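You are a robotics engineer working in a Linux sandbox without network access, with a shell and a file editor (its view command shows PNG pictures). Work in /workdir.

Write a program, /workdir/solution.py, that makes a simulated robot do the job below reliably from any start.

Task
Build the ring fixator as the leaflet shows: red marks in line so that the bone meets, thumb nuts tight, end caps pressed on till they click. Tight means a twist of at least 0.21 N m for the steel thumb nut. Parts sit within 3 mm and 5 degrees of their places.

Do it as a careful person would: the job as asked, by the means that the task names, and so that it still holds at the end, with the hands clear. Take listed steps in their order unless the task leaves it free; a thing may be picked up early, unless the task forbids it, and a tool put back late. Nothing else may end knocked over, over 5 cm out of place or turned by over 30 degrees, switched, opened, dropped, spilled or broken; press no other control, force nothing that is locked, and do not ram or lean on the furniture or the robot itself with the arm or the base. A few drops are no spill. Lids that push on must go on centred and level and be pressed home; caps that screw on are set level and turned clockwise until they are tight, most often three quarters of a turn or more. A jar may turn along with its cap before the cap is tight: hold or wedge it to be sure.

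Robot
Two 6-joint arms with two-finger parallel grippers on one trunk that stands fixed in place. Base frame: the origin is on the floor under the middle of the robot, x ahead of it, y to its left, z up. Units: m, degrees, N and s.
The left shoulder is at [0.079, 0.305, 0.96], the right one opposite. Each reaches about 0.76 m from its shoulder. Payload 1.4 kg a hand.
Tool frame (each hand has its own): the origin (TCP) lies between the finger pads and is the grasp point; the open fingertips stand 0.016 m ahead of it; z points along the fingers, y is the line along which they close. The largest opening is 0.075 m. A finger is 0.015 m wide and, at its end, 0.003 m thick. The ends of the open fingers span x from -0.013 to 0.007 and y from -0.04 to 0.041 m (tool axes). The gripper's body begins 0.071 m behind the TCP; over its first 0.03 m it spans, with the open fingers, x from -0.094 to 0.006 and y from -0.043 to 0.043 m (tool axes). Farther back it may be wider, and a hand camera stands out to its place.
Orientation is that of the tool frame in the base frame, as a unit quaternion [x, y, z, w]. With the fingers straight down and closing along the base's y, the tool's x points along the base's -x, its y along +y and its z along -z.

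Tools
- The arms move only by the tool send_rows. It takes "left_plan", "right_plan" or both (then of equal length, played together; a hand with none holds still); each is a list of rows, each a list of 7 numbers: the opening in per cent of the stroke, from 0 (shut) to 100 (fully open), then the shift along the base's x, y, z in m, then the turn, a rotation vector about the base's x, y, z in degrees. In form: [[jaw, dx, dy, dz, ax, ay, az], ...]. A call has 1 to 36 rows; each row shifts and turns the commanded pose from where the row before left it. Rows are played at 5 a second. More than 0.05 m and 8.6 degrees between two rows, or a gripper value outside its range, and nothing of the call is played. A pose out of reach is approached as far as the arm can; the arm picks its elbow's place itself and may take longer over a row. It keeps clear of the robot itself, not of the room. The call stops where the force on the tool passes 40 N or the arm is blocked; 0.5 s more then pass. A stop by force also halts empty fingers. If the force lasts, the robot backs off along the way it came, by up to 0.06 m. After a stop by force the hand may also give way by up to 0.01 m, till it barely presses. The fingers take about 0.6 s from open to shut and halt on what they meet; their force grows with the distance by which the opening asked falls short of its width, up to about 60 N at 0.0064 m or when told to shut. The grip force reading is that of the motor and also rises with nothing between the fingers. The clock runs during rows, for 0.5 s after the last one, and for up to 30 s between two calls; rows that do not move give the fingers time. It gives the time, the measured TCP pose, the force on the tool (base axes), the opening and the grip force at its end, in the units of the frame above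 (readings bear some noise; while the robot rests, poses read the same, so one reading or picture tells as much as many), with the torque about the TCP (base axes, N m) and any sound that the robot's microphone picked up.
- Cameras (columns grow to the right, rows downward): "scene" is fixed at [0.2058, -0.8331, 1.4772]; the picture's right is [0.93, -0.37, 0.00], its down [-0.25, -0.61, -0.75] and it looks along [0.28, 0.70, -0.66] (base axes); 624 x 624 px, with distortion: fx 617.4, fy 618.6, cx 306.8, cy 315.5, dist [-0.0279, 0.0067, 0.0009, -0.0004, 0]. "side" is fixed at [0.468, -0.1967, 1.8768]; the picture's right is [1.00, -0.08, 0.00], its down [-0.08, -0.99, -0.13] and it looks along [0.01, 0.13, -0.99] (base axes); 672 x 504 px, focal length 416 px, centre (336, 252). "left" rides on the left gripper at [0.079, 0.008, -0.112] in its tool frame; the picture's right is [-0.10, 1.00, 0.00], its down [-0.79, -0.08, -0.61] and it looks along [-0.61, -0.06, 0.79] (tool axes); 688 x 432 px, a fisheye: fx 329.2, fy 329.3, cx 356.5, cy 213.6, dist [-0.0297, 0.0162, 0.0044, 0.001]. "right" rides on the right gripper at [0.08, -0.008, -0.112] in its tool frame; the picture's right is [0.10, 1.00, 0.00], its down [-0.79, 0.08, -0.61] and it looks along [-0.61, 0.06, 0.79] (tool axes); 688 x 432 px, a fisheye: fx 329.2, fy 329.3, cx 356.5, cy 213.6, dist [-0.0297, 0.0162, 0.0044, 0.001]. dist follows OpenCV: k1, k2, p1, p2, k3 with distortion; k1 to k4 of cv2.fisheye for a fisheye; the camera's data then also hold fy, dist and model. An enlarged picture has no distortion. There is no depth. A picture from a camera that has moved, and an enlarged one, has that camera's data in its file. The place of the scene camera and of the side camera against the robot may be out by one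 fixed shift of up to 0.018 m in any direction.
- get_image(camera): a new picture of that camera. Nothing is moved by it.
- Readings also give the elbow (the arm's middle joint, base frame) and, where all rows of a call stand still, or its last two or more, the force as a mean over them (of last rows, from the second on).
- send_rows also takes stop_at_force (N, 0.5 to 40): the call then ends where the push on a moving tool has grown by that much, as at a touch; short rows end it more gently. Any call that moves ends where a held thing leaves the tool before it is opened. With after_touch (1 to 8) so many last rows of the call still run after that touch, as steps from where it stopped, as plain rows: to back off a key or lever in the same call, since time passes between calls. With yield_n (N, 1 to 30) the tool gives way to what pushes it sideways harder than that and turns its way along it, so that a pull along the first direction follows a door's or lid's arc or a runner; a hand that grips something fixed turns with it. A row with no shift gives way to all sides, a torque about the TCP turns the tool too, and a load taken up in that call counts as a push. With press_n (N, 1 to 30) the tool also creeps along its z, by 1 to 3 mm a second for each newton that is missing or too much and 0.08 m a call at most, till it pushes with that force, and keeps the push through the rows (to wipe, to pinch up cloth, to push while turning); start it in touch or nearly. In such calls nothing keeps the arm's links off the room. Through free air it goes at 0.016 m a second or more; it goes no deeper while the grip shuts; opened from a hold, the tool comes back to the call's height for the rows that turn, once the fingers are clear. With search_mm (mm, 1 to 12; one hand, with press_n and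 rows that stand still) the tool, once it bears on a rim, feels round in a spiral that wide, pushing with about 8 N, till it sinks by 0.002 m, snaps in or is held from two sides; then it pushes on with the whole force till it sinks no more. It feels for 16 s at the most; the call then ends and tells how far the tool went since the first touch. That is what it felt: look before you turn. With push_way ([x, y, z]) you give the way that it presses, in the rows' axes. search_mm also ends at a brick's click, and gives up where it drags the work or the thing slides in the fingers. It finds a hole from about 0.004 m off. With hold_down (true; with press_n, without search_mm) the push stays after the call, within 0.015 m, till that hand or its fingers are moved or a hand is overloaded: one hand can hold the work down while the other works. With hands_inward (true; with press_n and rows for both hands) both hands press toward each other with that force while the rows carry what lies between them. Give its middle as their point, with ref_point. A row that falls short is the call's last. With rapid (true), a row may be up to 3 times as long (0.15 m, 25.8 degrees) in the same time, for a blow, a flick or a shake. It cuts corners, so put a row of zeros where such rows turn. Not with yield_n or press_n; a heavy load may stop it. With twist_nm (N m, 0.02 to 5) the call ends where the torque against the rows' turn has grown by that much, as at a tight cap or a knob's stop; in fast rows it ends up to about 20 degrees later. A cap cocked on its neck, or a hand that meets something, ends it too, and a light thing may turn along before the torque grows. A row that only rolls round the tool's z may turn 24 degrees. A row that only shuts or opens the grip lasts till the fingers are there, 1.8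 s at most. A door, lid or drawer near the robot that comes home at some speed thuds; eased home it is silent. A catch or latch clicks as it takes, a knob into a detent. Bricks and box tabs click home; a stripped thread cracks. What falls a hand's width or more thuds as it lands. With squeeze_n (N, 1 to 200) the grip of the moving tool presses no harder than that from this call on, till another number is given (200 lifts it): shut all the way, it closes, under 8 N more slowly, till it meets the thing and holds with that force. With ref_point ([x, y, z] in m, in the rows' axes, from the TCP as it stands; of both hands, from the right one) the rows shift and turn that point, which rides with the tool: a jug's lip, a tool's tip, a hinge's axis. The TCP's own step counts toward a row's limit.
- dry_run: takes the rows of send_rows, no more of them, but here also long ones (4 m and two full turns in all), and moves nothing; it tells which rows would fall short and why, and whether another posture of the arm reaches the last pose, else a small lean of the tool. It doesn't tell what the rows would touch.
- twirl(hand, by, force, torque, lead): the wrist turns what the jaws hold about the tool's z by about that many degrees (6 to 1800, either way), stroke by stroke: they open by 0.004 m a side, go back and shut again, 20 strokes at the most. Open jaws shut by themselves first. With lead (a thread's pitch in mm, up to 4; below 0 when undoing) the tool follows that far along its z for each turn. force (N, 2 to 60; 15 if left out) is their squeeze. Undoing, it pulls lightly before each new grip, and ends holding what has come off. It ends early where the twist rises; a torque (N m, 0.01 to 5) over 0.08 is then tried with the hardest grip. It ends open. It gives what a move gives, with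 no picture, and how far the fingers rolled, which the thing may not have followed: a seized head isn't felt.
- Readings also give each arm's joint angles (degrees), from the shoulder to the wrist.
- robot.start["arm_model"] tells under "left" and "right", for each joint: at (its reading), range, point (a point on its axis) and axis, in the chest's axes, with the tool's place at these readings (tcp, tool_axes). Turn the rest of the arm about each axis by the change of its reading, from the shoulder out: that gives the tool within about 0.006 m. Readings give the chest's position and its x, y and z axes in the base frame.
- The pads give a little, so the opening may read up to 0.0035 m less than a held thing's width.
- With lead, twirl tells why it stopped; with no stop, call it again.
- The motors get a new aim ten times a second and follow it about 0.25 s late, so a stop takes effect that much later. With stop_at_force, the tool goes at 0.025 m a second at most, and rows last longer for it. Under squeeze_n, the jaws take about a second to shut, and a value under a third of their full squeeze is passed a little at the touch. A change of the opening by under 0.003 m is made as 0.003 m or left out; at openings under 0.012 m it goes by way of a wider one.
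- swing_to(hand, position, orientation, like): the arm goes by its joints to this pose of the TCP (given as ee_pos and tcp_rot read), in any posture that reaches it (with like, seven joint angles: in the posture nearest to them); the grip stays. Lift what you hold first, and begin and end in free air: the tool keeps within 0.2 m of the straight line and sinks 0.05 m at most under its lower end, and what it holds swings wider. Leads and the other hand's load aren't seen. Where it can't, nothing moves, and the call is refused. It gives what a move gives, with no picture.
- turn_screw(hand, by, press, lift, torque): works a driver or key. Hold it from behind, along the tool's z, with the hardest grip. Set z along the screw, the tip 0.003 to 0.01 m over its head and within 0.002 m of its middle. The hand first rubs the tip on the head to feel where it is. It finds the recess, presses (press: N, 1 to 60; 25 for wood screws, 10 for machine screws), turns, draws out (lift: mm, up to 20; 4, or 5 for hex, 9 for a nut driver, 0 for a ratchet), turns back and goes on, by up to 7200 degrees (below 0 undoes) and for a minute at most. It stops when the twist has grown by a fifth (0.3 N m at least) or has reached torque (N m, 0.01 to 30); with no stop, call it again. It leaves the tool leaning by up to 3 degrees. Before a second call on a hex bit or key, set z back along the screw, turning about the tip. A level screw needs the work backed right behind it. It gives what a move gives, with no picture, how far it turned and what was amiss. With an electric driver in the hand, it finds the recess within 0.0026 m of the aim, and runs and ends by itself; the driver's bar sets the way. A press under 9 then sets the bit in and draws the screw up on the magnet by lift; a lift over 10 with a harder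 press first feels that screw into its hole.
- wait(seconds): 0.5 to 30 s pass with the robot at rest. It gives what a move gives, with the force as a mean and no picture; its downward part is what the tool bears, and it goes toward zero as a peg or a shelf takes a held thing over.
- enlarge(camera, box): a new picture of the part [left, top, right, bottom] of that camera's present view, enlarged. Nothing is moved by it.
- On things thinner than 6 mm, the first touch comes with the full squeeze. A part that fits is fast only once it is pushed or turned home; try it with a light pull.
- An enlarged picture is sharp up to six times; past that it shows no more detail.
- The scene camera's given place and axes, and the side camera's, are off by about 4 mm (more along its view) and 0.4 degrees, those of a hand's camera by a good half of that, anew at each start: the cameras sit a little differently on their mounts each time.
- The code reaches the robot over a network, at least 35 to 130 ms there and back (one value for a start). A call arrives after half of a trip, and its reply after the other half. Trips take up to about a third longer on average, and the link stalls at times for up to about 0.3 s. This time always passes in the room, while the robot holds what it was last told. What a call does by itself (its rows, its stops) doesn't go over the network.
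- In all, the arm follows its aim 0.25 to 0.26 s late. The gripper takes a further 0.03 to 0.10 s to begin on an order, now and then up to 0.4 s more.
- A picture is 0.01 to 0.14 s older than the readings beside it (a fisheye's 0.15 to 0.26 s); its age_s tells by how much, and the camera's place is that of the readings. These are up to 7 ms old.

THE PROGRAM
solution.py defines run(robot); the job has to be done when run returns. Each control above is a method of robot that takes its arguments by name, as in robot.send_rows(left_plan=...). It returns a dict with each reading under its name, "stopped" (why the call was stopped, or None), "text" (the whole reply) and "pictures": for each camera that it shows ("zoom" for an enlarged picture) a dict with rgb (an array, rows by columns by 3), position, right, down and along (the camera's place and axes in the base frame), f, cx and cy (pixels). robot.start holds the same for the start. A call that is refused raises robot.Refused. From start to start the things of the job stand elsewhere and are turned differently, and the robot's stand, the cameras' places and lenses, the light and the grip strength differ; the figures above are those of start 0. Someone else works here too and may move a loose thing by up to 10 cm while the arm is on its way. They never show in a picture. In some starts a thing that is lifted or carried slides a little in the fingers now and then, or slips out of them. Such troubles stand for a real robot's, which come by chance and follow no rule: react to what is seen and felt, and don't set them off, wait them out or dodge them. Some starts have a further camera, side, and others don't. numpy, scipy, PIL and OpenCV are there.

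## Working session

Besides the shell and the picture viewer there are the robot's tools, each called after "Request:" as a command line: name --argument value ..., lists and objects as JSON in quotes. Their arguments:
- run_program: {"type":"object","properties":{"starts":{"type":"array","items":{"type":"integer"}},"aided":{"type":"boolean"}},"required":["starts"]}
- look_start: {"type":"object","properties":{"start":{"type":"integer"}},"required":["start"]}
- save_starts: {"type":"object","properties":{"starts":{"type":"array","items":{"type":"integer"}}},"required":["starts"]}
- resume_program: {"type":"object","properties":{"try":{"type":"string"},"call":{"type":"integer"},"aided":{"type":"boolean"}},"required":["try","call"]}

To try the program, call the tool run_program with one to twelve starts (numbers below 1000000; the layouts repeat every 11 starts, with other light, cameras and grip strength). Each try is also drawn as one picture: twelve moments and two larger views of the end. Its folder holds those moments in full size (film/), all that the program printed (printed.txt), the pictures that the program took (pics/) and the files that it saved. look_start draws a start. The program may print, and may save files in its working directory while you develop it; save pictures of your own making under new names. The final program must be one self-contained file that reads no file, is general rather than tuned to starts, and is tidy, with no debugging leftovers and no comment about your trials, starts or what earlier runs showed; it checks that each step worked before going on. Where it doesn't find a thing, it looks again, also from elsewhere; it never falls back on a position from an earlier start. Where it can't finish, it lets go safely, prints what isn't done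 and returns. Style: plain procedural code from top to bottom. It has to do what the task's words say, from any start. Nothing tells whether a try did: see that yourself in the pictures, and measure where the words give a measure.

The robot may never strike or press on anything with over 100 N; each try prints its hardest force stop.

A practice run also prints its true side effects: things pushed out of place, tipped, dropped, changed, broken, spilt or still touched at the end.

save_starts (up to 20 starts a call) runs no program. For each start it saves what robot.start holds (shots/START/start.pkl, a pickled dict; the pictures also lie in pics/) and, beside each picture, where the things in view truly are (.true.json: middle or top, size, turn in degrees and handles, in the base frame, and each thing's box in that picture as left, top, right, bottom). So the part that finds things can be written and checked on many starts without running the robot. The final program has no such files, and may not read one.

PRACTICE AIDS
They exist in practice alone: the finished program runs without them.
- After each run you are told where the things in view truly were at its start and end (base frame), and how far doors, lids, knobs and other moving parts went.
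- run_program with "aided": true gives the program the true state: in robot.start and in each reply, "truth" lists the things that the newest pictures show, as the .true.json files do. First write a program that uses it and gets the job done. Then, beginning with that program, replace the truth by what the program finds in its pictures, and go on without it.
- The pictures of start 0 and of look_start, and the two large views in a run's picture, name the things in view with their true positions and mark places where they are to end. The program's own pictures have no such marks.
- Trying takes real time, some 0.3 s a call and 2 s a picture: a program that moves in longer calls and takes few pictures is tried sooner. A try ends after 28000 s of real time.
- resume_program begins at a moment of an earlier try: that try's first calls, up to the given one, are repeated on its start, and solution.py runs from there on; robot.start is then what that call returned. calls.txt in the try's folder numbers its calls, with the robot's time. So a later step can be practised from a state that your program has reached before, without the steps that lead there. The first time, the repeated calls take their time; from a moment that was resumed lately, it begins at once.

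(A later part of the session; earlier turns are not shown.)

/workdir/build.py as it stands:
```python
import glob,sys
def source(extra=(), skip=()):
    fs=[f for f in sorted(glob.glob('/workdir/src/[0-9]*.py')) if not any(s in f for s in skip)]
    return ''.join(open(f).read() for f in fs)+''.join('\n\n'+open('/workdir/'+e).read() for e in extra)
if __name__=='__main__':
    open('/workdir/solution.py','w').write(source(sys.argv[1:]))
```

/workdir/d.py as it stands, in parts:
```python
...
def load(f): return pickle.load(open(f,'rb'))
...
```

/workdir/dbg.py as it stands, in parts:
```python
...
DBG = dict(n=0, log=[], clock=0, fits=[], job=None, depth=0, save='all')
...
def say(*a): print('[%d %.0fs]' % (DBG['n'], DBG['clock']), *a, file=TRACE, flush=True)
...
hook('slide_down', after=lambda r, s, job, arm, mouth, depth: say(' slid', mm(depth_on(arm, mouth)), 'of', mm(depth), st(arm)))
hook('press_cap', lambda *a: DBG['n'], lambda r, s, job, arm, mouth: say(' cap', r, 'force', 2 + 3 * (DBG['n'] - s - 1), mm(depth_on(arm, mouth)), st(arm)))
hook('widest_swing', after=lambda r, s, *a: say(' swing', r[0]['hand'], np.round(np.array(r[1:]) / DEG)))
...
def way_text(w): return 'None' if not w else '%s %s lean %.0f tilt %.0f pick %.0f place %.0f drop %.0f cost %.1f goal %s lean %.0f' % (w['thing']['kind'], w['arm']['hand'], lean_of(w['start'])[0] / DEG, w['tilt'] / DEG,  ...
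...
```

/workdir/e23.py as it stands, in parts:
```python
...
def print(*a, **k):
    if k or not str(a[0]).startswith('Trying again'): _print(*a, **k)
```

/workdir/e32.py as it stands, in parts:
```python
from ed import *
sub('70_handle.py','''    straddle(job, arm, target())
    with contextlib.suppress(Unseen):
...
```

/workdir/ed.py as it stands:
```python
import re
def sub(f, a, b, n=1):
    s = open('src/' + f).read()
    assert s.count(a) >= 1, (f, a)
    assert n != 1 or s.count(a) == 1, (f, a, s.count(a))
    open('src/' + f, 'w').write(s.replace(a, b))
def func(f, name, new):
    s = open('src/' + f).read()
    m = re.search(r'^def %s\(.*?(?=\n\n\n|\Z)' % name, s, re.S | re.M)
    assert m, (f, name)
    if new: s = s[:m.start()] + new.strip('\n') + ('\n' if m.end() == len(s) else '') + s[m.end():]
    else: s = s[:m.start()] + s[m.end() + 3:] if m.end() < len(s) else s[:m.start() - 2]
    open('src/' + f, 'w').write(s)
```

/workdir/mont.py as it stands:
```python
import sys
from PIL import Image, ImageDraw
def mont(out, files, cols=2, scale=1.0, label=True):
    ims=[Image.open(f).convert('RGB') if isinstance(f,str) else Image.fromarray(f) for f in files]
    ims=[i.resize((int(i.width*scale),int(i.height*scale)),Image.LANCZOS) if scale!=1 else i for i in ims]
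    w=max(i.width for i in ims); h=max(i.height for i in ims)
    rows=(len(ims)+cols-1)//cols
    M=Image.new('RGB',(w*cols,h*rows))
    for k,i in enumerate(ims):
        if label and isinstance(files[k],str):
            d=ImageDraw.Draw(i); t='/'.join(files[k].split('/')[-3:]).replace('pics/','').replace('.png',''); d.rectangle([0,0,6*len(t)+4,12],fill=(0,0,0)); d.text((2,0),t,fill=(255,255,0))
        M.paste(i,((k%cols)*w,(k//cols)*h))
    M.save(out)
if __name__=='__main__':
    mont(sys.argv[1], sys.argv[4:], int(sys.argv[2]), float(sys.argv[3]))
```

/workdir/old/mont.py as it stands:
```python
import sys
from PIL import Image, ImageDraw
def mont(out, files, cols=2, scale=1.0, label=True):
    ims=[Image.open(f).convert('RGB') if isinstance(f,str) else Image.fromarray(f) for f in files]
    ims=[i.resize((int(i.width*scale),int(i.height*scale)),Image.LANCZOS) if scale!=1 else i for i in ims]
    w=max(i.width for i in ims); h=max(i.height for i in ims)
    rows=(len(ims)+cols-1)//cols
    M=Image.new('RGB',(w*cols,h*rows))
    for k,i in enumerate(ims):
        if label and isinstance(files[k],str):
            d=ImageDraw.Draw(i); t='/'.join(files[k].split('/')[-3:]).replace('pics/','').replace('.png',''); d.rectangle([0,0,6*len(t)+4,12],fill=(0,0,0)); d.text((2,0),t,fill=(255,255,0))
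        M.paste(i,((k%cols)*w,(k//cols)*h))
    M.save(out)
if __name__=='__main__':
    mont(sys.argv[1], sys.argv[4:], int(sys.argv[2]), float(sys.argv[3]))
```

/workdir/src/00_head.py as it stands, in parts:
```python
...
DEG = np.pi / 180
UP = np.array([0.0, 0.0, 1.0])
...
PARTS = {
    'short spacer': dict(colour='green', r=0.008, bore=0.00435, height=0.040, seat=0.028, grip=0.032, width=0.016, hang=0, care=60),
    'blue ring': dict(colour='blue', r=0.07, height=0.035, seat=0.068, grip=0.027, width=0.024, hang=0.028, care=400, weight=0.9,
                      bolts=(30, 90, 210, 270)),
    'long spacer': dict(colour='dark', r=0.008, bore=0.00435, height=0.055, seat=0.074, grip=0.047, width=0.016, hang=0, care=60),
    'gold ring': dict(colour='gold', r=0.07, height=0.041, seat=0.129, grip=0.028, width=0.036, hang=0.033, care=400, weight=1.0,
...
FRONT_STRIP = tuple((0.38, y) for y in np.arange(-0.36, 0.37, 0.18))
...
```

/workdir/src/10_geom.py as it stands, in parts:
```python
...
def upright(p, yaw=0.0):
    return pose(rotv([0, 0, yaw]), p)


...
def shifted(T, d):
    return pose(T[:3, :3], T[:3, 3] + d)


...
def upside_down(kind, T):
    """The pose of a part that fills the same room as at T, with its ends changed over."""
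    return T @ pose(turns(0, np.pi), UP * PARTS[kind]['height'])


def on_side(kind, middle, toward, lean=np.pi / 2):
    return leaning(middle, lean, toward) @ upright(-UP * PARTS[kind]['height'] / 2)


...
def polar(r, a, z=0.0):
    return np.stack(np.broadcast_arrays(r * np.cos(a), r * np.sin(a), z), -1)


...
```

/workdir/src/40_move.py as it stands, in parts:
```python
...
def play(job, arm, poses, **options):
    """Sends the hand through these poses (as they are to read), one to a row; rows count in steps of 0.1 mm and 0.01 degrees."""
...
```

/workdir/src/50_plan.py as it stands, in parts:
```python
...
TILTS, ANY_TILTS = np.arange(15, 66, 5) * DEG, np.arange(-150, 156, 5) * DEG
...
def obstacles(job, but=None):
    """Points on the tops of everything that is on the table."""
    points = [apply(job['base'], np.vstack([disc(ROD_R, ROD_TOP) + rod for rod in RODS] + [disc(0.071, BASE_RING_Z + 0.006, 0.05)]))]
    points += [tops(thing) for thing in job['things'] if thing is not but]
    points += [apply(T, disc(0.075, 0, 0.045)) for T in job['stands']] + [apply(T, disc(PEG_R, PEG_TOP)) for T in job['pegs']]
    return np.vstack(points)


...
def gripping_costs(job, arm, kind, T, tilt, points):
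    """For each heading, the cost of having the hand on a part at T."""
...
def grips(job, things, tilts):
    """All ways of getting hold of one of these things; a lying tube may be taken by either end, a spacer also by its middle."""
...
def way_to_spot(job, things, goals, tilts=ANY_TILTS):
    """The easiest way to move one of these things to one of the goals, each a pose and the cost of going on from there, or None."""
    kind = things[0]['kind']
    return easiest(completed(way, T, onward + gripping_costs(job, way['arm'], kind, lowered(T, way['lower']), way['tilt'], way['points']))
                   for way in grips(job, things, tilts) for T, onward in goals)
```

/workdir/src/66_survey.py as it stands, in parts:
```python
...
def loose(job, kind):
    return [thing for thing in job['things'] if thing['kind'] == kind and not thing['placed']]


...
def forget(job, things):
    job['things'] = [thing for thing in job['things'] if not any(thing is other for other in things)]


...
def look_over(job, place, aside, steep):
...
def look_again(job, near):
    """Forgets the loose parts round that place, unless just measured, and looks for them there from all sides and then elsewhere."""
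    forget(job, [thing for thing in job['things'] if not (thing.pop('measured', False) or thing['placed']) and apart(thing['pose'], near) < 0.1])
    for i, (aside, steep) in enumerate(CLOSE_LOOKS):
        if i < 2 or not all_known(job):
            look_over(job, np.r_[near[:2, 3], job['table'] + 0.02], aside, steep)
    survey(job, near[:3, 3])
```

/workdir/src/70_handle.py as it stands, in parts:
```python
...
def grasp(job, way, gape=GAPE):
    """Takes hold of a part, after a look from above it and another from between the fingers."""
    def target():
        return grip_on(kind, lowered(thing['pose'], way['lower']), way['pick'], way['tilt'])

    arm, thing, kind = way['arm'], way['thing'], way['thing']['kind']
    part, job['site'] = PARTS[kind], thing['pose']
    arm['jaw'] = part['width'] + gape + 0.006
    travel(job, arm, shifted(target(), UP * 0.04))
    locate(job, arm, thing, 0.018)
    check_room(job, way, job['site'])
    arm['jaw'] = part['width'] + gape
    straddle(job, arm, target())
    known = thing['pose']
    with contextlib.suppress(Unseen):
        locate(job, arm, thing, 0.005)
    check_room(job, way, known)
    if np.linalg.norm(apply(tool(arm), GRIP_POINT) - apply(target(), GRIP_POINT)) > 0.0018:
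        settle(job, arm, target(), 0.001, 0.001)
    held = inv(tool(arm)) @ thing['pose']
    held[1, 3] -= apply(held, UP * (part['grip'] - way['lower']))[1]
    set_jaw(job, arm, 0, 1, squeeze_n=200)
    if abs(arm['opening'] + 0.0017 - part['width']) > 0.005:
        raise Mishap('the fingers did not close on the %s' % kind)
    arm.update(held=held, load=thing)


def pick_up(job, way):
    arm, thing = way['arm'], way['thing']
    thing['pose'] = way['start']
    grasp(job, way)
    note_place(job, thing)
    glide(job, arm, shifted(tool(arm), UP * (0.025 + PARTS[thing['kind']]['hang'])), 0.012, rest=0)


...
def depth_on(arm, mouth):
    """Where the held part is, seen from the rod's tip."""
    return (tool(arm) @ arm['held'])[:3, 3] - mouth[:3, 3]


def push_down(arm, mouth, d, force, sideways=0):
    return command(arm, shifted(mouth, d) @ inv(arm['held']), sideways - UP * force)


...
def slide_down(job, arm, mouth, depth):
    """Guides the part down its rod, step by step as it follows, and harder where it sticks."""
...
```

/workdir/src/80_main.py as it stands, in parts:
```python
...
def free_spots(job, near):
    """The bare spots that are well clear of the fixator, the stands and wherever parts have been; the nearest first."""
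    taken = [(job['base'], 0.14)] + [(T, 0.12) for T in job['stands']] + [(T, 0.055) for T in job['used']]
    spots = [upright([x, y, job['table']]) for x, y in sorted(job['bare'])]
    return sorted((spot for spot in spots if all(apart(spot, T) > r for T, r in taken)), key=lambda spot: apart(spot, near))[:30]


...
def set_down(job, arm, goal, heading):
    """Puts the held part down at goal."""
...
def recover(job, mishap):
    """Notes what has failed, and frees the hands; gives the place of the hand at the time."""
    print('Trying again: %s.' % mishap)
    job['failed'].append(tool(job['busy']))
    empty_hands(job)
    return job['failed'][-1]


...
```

```bash
cd /workdir && cat > t91.py <<'E'
from d import *
n,job=load('runs/039_start106/ck_collar0.pkl')
for kind in ('collar','thumb nut'):
    thing=loose(job,kind)[0]; part=PARTS[kind]; spots=free_spots(job,thing['pose'])
    print(kind,len(spots),sorted({round(w['tilt']/DEG) for w in grips(job,[thing],ANY_TILTS)}))
    for tilt in (45,50,55,60):
        print(tilt,sum(gripping_costs(job,arm,kind,on_side(kind,s[:3,3]+UP*part['r'],a),tilt*DEG,obstacles(job,thing)).min()<np.inf for s in spots[:6] for a in np.arange(12)*np.pi/6 for arm in job['arms'].values()),end='; ')
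    print()
E
python3 t91.py; python3 -c "
import json;print(json.load(open('/workdir/runs/040_start114/pics/000_right.json')))" | cut -c1-300; grep -A3 " hole True" runs/039_start10[56]/trace.txt | grep -B3 -A1 "cap True" | cut -c1-150 | head -5; grep -B4 "cap True" runs/039_start106/trace.txt | cut -c1-140
```

```text
collar 30 [-35, -30, -25, -20, -15, -10, 20, 25, 30, 35, 40, 45, 50]
45 0; 50 0; 55 21; 60 26; 
thumb nut 30 [-35, -30, -25, -20, -15, 25, 30, 35, 40, 45, 50]
45 0; 50 0; 55 22; 60 24; 
{'position': [0.2555, -0.33, 1.0742], 'right': [-0.101, 0.9949, 0.0032], 'down': [0.7847, 0.0777, 0.6149], 'along': [0.6115, 0.0646, -0.7886], 'f': 329.2, 'cx': 356.5, 'cy': 213.6, 'fy': 329.3, 'dist': [-0.0297, 0.0162, 0.0044, 0.001], 'model': 'fisheye', 'age_s': 0.245}
runs/039_start105/trace.txt:[899 1481s]  hole True rubs 0 [-1.3 -0.  -6. ]
runs/039_start105/trace.txt-[900 1482s]  slid [-0.8 -0.2 -9.5] of 9.0 F [-0.6  1.   1.8] Tq [ 0.   -0.01 -0.01] op 13.0
runs/039_start105/trace.txt-[904 1487s] HEARD: snap
runs/039_start105/trace.txt-[905 1489s]  cap True force 14 [ -0.3  -1.8 -10.4] F [-0.7 -0.7  0.8] Tq [ 0.02  0.02 -0.02] op 13.0
--
[1071 1773s]  lined up [ 0.2 -0.   2.6] mm [2.7 1.5 0. ] deg
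[1072 1775s]  hole True rubs 0 [-1.1 -0.6 -8.1]
[1072 1775s]  slid [-1.1 -0.6 -8.1] of 9.0 F [ 0.2 -0.2 -0.1] Tq [ 0.03 -0.03 -0.01] op 12.6
[1079 1783s] HEARD: snap
[1080 1786s]  cap True force 23 [ -0.5   0.5 -10.4] F [-3.3 -1.8  2.3] Tq [ 0.05 -0.03 -0.05] op 12.6
--
[1101 1818s]  lined up [-0.5 -0.1  3.8] mm [-0.   0.4  0.3] deg
[1103 1821s]  hole True rubs 1 [-0.  -0.5 -9.3]
[1103 1821s]  slid [-0.  -0.5 -9.3] of 9.0 F [ 0.2 -1.2  1. ] Tq [-0.01 -0.03 -0.03] op 12.9
[1107 1826s] HEARD: snap
[1108 1828s]  cap True force 14 [ -0.1   0.4 -10.7] F [-2.4 -3.5  1. ] Tq [ 0.    0.01 -0.04] op 12.8
--
[1132 1865s]  lined up [ 0.8 -0.4  3.3] mm [0.  0.1 0.2] deg
[1133 1867s]  hole True rubs 0 [-0.3 -0.4 -6.7]
[1134 1868s]  slid [ 0.6  0.  -9. ] of 9.0 F [ 1.3 -0.4  2.8] Tq [-0.01  0.01  0.02] op 12.6
[1139 1874s] HEARD: snap
[1140 1876s]  cap True force 17 [ -0.    1.4 -10.1] F [ 0.8 -0.9  4.2] Tq [-0.01  0.13 -0.03] op 12.6
```

```bash
cd /workdir && python3 - <<'E'
from ed import *
func('70_handle.py','press_cap','''def has_clicked(arm):
    return any(sound in arm['heard'] for sound in ('snap', 'click'))


def bears_pull(job, arm, mouth):
    """Tells whether the held cap stays down under a light pull, and takes it back if it does not."""
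    d = depth_on(arm, mouth)
    for pull in (1, 2, 3, 4):
        play(job, arm, [push_down(arm, mouth, d, -pull)] * 2)
        if depth_on(arm, mouth)[2] - d[2] > 0.003:
            slide_down(job, arm, mouth, -d[2])
            return False
    play(job, arm, [push_down(arm, mouth, d, 0)] * 2)
    return True


def press_cap(job, arm, mouth):
    """Presses the held cap down, harder and harder, until it clicks; tells whether it is fast, by a pull if no click was heard."""
    force = 2
    while force < 29 and not has_clicked(arm):
        z = depth_on(arm, mouth)[2]
        play(job, arm, [push_down(arm, mouth, UP * z, force + more) for more in (1.5, 3, 3)])
        force += 3
    z = depth_on(arm, mouth)[2]
    play(job, arm, [push_down(arm, mouth, UP * z, f) for f in np.linspace(force, 0, 8)])
    return has_clicked(arm) or bears_pull(job, arm, mouth)
''')
sub('70_handle.py',"    arm.update(held=held, load=thing)\n","    arm.update(held=held, load=thing, heard='')\n")
E
cat > e24.py <<'E'
RNG = np.random.default_rng(); PLAIN = []
def topple(job, kind, down):
    part = PARTS[kind]; way = None
    for _ in range(4):
        for thing in RNG.permutation(loose(job, kind)):
            spots = free_spots(job, thing['pose'])
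            goals = [(on_side(kind, spots[int(RNG.integers(min(len(spots), 16)))][:3, 3] + UP * (part['r'] + 0.001), RNG.random() * 6.28, 83 * DEG), RNG.random() * 20) for _ in range(24)] if spots else []
            way = way_to_spot(job, [thing], goals, [50 * DEG])
            if way: break
        if way: break
        look_over(job, np.r_[FRONT_STRIP[int(RNG.integers(5))], job['table'] + 0.02], 0, 62)
    if not way: say('cannot topple', kind); return
    say('TOPPLE', way_text(way)); pick_up(job, way); set_down(job, way['arm'], way['goal'], way['place'])
    if down:
        way = way_to_spot(job, [thing], [(upside_down(kind, T), 0) for T in free_spots(job, thing['pose'])[:8]])
        if way: say('TOPPLE', way_text(way)); pick_up(job, way); set_down(job, way['arm'], way['goal'], way['place'])
    near = shifted(upright(thing['pose'][:3, 3]), polar(0.04, RNG.random() * 6.28))
    forget(job, [thing]); job['failed'].append(shifted(near, [0.05, 0, 0])); look_again(job, near)
_install, _press, _newjob = install, press_cap, new_job
def new_job(robot):
    if np.linalg.norm(np.array(robot.start['pictures']['right']['position']) - [0.2555, -0.33, 1.0742]) < 0.0003: PLAIN.append(1); say('PLAIN')
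    return _newjob(robot)
def install(job, kind, rod):
    if rod == 0 and kind in ('collar', 'thumb nut') and not PLAIN:
        try: topple(job, kind, kind == 'thumb nut' and RNG.random() < 0.4)
        except Mishap as e: recover(job, e); look_again(job, job['site'])
    _install(job, kind, rod)
def pulled(job, arm, mouth):
    n = len(DBG['log']); z = arm['read'][2, 3]; r = bears_pull(job, arm, mouth); h = arm['hand']
    return r, [(round(1000 * (l[3][h + '_ee_pos'][2] - z), 1), l[3][h + '_force'][2]) for l in DBG['log'][n:]]
def press_cap(job, arm, mouth):
    if not PLAIN: say('PULL loose', has_clicked(arm), pulled(job, arm, mouth))
    r = _press(job, arm, mouth)
    say('PULL fast', has_clicked(arm), pulled(job, arm, mouth))
    return r
_print = print
def print(*a, **k):
    if k or not str(a[0]).startswith('Trying again'): _print(*a, **k)
E
cat > t92.py <<'E'
from d import *
RNG=np.random.default_rng(0)
for s in (105,106,108,111):
  n,job=load('runs/039_start%d/ck_collar0.pkl'%s)
  for kind in ('collar','thumb nut'):
    part=PARTS[kind]; out=[]
    for thing in RNG.permutation(loose(job,kind)):
        spots=free_spots(job,thing['pose'])
        goals=[(on_side(kind, spots[int(RNG.integers(min(len(spots), 16)))][:3, 3] + UP * (part['r'] + 0.001), RNG.random() * 6.28, 83 * DEG), RNG.random() * 20) for _ in range(24)]
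        out.append(way_to_spot(job,[thing],goals,[50*DEG]) is not None)
    print(s,kind,out)
E
python3 t92.py; python3 build.py dbg.py e24.py; awk 'length>150' src/*.py | wc -l
```

```text
105 collar [True, True, True]
105 thumb nut [True, True, True]
106 collar [True, True, True]
106 thumb nut [True, True, True]
108 collar [True, True, True]
108 thumb nut [True, True, True]
111 collar [True, True, True]
111 thumb nut [True, True, True]
0
```

```bash
cd /workdir; ls; cat e24.py; wc -l src/*; ls runs | tail -5
```

```text
all.py
build.py
cam.py
d.py
dbg.py
dev.py
dims.py
e1.py
e10.py
e11.py
e12.py
e13.py
e14.py
e15.py
e16.py
e17.py
e18.py
e2.py
e20.py
e21.py
e22.py
e23.py
e24.py
e3.py
e31.py
e32.py
e33.py
e34.py
e35.py
e4.py
e5.py
e6.py
e7.py
e8.py
e9.py
ed.py
kin.py
lg.py
lint.py
models.py
mont.py
old
pics
runs
shots
show.py
solution.py
src
start0
t1.py
t10.py
t11.py
t12.py
t13.py
t14.py
t15.py
t16.py
t17.py
t18.py
t19.py
t2.py
t20.py
t21.py
t22.py
t23.py
t24.py
t25.py
t26.py
t27.py
t28.py
t29.py
t3.py
t30.py
t31.py
t32.py
t33.py
t34.py
t35.py
t36.py
t37.py
t38.py
t4.py
t40.py
t41.py
t42.py
t43.py
t44.py
t45.py
t46.py
t47.py
t48.py
t49.py
t5.py
t50.py
t51.py
t52.py
t53.py
t54.py
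t55.py
t56.py
t57.py
t58.py
t59.py
t6.py
t60.py
t61.py
t62.py
t63.py
t64.py
t65.py
t66.py
t67.py
t68.py
t69.py
t7.py
t70.py
t71.py
t72.py
t73.py
t74.py
t75.py
t76.py
t77.py
t78.py
t79.py
t8.py
t80.py
t81.py
t82.py
t83.py
t84.py
t85.py
t86.py
t87.py
t88.py
t89.py
t9.py
t90.py
t91.py
t92.py
tmp
tr.py
tv.sh
vis.py
xlib.py
xp.py
RNG = np.random.default_rng(); PLAIN = []
def topple(job, kind, down):
    part = PARTS[kind]; way = None
    for _ in range(4):
        for thing in RNG.permutation(loose(job, kind)):
            spots = free_spots(job, thing['pose'])
            goals = [(on_side(kind, spots[int(RNG.integers(min(len(spots), 16)))][:3, 3] + UP * (part['r'] + 0.001), RNG.random() * 6.28, 83 * DEG), RNG.random() * 20) for _ in range(24)] if spots else []
            way = way_to_spot(job, [thing], goals, [50 * DEG])
            if way: break
        if way: break
        look_over(job, np.r_[FRONT_STRIP[int(RNG.integers(5))], job['table'] + 0.02], 0, 62)
    if not way: say('cannot topple', kind); return
    say('TOPPLE', way_text(way)); pick_up(job, way); set_down(job, way['arm'], way['goal'], way['place'])
    if down:
        way = way_to_spot(job, [thing], [(upside_down(kind, T), 0) for T in free_spots(job, thing['pose'])[:8]])
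        if way: say('TOPPLE', way_text(way)); pick_up(job, way); set_down(job, way['arm'], way['goal'], way['place'])
    near = shifted(upright(thing['pose'][:3, 3]), polar(0.04, RNG.random() * 6.28))
    forget(job, [thing]); job['failed'].append(shifted(near, [0.05, 0, 0])); look_again(job, near)
_install, _press, _newjob = install, press_cap, new_job
def new_job(robot):
    if np.linalg.norm(np.array(robot.start['pictures']['right']['position']) - [0.2555, -0.33, 1.0742]) < 0.0003: PLAIN.append(1); say('PLAIN')
    return _newjob(robot)
def install(job, kind, rod):
    if rod == 0 and kind in ('collar', 'thumb nut') and not PLAIN:
        try: topple(job, kind, kind == 'thumb nut' and RNG.random() < 0.4)
        except Mishap as e: recover(job, e); look_again(job, job['site'])
    _install(job, kind, rod)
def pulled(job, arm, mouth):
    n = len(DBG['log']); z = arm['read'][2, 3]; r = bears_pull(job, arm, mouth); h = arm['hand']
    return r, [(round(1000 * (l[3][h + '_ee_pos'][2] - z), 1), l[3][h + '_force'][2]) for l in DBG['log'][n:]]
def press_cap(job, arm, mouth):
    if not PLAIN: say('PULL loose', has_clicked(arm), pulled(job, arm, mouth))
    r = _press(job, arm, mouth)
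    say('PULL fast', has_clicked(arm), pulled(job, arm, mouth))
    return r
_print = print
def print(*a, **k):
    if k or not str(a[0]).startswith('Trying again'): _print(*a, **k)
   89 src/00_head.py
  107 src/10_geom.py
  121 src/20_kin.py
   84 src/30_cam.py
  148 src/40_move.py
  181 src/50_plan.py
  118 src/55_models.py
  112 src/60_vis.py
  136 src/65_find.py
  262 src/66_survey.py
  357 src/70_handle.py
  212 src/80_main.py
 1927 total
040_start119
040_start120
040_start121
040_start122
040_start123
```

```bash
cd /workdir; cat src/80_main*; 
```

```text
# ---------------------------------------------------------------- setting parts aside

def free_spots(job, near):
    """The bare spots that are well clear of the fixator, the stands and wherever parts have been; the nearest first."""
    taken = [(job['base'], 0.14)] + [(T, 0.12) for T in job['stands']] + [(T, 0.055) for T in job['used']]
    spots = [upright([x, y, job['table']]) for x, y in sorted(job['bare'])]
    return sorted((spot for spot in spots if all(apart(spot, T) > r for T, r in taken)), key=lambda spot: apart(spot, near))[:30]


def standing_places(job, thing):
    """Where a part may be stood: a ring on an empty stand, any other on the table."""
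    if 'ring' not in thing['kind']:
        return free_spots(job, thing['pose'])
    rings = [other['pose'] for other in job['things'] if 'ring' in other['kind'] and other is not thing and not other['placed']]
    empty = [T for T in job['stands'] if all(apart(T, ring) > 0.14 for ring in rings)]
    return [T @ upright([0, 0, 0], a * DEG) for T in empty for a in (0, -30, 30, -60, 60, -90, 90, 180)]


def lying_places(job, thing, rod):
    """Where a part may be laid, or tipped from upside down, so that it is easy to take it on from there, and what that will cost."""
    kind, part, points, places = thing['kind'], PARTS[thing['kind']], obstacles(job, thing), []
    onward = [(arm, min(placing_costs(job, arm, kind, rod, 60 * DEG, points)[0].min(), 3 * EASY)) for arm in job['arms'].values()]
    for spot, a in itertools.product(free_spots(job, thing['pose']), np.arange(12) * np.pi / 6):
        lying, tipped = (on_side(kind, spot[:3, 3] + UP * (part['r'] + z), a, lean * DEG) for z, lean in ((0, 90), (0.002, 100)))
        cost = min(gripping_costs(job, arm, kind, lying, 60 * DEG, points).min() + rest for arm, rest in onward)
        places.append((tipped if is_plumb(thing['pose']) else lying, cost))
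    return sorted(places, key=lambda place: place[1])[:12]


def set_down(job, arm, goal, heading):
    """Puts the held part down at goal."""
    thing, T = arm['load'], held_at(arm, goal, heading)
    job['site'] = T
    travel(job, arm, shifted(T, UP * (0.02 + PARTS[thing['kind']]['hang'])) @ inv(arm['held']))
    with contextlib.suppress(Unseen):
        check_hold(job, arm)
    settle(job, arm, shifted(T, UP * 0.004) @ inv(arm['held']), 0.001, 0.002, 2)
    slide_down(job, arm, T, 0.004)
    thing['pose'] = pose(T[:3, :3], (tool(arm) @ arm['held'])[:3, 3])
    job['used'].append(thing['pose'])
    let_go(job, arm, PARTS[thing['kind']]['width'] + GAPE)


def put_aside(job, arm):
    """Stands the held part on a free spot; a ring, or a part that cannot be stood as it is held, goes back to where it was."""
    thing = arm['load']
    tilt, points = np.arctan2(-arm['held'][0, 2], -arm['held'][2, 2]), obstacles(job, thing)
    for T in ([] if 'ring' in thing['kind'] else free_spots(job, thing['pose'])) + [thing['pose']]:
        costs = gripping_costs(job, arm, thing['kind'], T, tilt, points)
        if costs.min() < 10:
            break
    set_down(job, arm, T, HEADINGS[costs.argmin()])


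def way_to_stand(job, things, rod):
    """The easiest way to stand one of these things where a hand can take it on to its place, or None."""
    others = dict(job, things=[thing for thing in job['things'] if thing is not things[0]])
    ways = [(T, way_to_rod(others, [dict(things[0], pose=T)], rod)) for T in standing_places(job, things[0])]
    return way_to_spot(job, things, [(T, way['cost']) for T, way in ways if way is not None])


def way_to_clear(job, things, rod):
    """A way to get a toppled one of these things into the open, or else to get a neighbour out of the way, or None."""
    def gap(other):
        return min(apart(other['pose'], thing['pose']) for thing in things)

    others = [thing for thing in job['things'] if not thing['placed'] and 'ring' not in thing['kind'] and gap(thing) < 0.14]
    for thing in sorted(others, key=gap):
        if not is_upright(thing['pose']):
            way = way_to_spot(job, [thing], lying_places(job, thing, rod))
        else:
            way = gap(thing) > 0 and way_to_spot(job, [thing], [(T, 0) for T in standing_places(job, thing)], TILTS)
        if way:
            return way
    return None


def empty_hands(job):
    """Leaves a held part on its rod if it is there, else puts it aside; opens hands that are shut."""
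    for arm, _ in itertools.product(job['arms'].values(), range(3)):
        try:
            if arm['load'] is not None:
                T = tool(arm) @ arm['held']
                if apart(T, job['base']) > 0.07 or T[2, 3] > job['table'] + ROD_TOP - 0.004:
                    put_aside(job, arm)
            if arm['jaw'] == 0:
                let_go(job, arm, arm['opening'] + GAPE)
        except Mishap as mishap:
            print('While freeing the hands, %s.' % mishap)


# ---------------------------------------------------------------- the job

def find_way(job, kind, rod):
    """A way to bring a part of this kind to its place; where there is no easy one, parts are first moved about on the table."""
    unsearched = list(FRONT_STRIP)
    if not loose(job, kind):
        survey(job, job['base'][:3, 3])
    if not loose(job, kind):
        raise Unfinished('no %s is to be found' % kind)
    for _ in range(8):
        way = way_to_rod(job, loose(job, kind), rod)
        if way is not None and (way['cost'] <= EASY or rod is None):
            return way
        move = way_to_stand(job, loose(job, kind), rod)
        if way is not None and (move is None or move['cost'] > min(way['cost'], 1.5 * EASY)):
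            return way
        move = move or way_to_clear(job, loose(job, kind), rod)
        if move is None and not unsearched:
            break
        if move is None:
            while unsearched:
                look_over(job, np.r_[unsearched.pop(), job['table'] + 0.02], 0, 62)
        else:
            pick_up(job, move)
            set_down(job, move['arm'], move['goal'], move['place'])
    job['site'] = loose(job, kind)[0]['pose']
    job['failed'].append(job['site'])
    raise Mishap('no hand can bring the %s to its place' % kind)


def recover(job, mishap):
    """Notes what has failed, and frees the hands; gives the place of the hand at the time."""
    print('Trying again: %s.' % mishap)
    job['failed'].append(tool(job['busy']))
    empty_hands(job)
    return job['failed'][-1]


def bring(job, kind, rod):
    """Gets a part of this kind on the rod; gives the way it came and how far over its seat it is."""
    for _ in range(12):
        way, hand = None, job['base']
        try:
            way = find_way(job, kind, rod)
            pick_up(job, way)
            put_on(job, way, rod)
        except Mishap as mishap:
            hand = recover(job, mishap)
        z = inspect(job, way['arm'], kind, rod, way['place']) if way is not None and apart(hand, job['base']) < 0.12 else None
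        if z is not None:
            return way, z
        look_again(job, job['site'])
    raise Unfinished('no %s could be put on' % kind)


def press_home(job, thing, rod):
    """Takes hold of a part that is on its rod but not home, and pushes it down."""
    part, points, best = PARTS[thing['kind']], obstacles(job, thing), (np.inf,)
    for arm, tilt in itertools.product(job['arms'].values(), TILTS):
        costs, drops = placing_costs(job, arm, thing['kind'], rod, tilt, points)
        costs = costs + 0.15 * abs(tilt / DEG - 35) + 1000 * drops
        if costs.min() < best[0]:
            best = costs.min(), arm, tilt, HEADINGS[costs.argmin()], drops[costs.argmin()]
    if best[0] == np.inf:
        raise Unfinished('the %s is stuck out of reach' % thing['kind'])
    _, arm, tilt, heading, drop = best
    grasp(job, dict(arm=arm, thing=thing, pick=heading, tilt=tilt, lower=0), EASE + 0.002)
    mouth = upright(np.r_[thing['pose'][:2, 3], job['table'] + ROD_TOP], yaw_of(thing['pose']))
    slide_down(job, arm, mouth, ROD_TOP - part['seat'] - drop - part.get('rest', 0))
    if thing['kind'] == 'end cap':
        thing['fast'] = press_cap(job, arm, mouth)
    let_go(job, arm, part['width'] + EASE)


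def install(job, kind, rod):
    """Brings a part to its seat, makes it fast if it is a nut or cap, and sees that it is so."""
    way, z = bring(job, kind, rod)
    thing = way['thing']
    for _ in range(8):
        if z is None:
            break
        if z < 0.002 and thing['fast']:
            thing.update(placed=True, rod=rod, pose=seat_of(job, kind, rod))
            return
        thing['pose'] = shifted(seat_of(job, kind, rod), UP * z)
        try:
            if kind == 'thumb nut' and z < PARTS[kind]['rest'] + 0.003:
                tighten(job, thing, rod)
            else:
                press_home(job, thing, rod)
        except Mishap as mishap:
            recover(job, mishap)
        z = inspect(job, way['arm'], kind, rod, way['place'])
    raise Unfinished('the %s does not go home' % kind)


def build(job, steps):
    for arm in job['arms'].values():
        calibrate(job, arm)
    survey(job, tool(job['arms']['right'])[:3, 3])
    while steps:
        install(job, *steps[0])
        steps.pop(0)


def run(robot):
    job = new_job(robot)
    steps = [(kind, rod) for kind in PARTS for rod in ([None] if 'ring' in kind else range(3))]
    try:
        build(job, steps)
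        print('The fixator is built.')
    except (Unfinished, Mishap, robot.Refused) as trouble:
        print('Stopped: %s. Not done: %s.' % (trouble, ', '.join(kind for kind, _ in steps)))
        empty_hands(job)
    for arm in job['arms'].values():
        try:
            park(job, arm)
        except Mishap as mishap:
            print('While clearing the hands, %s.' % mishap)
```

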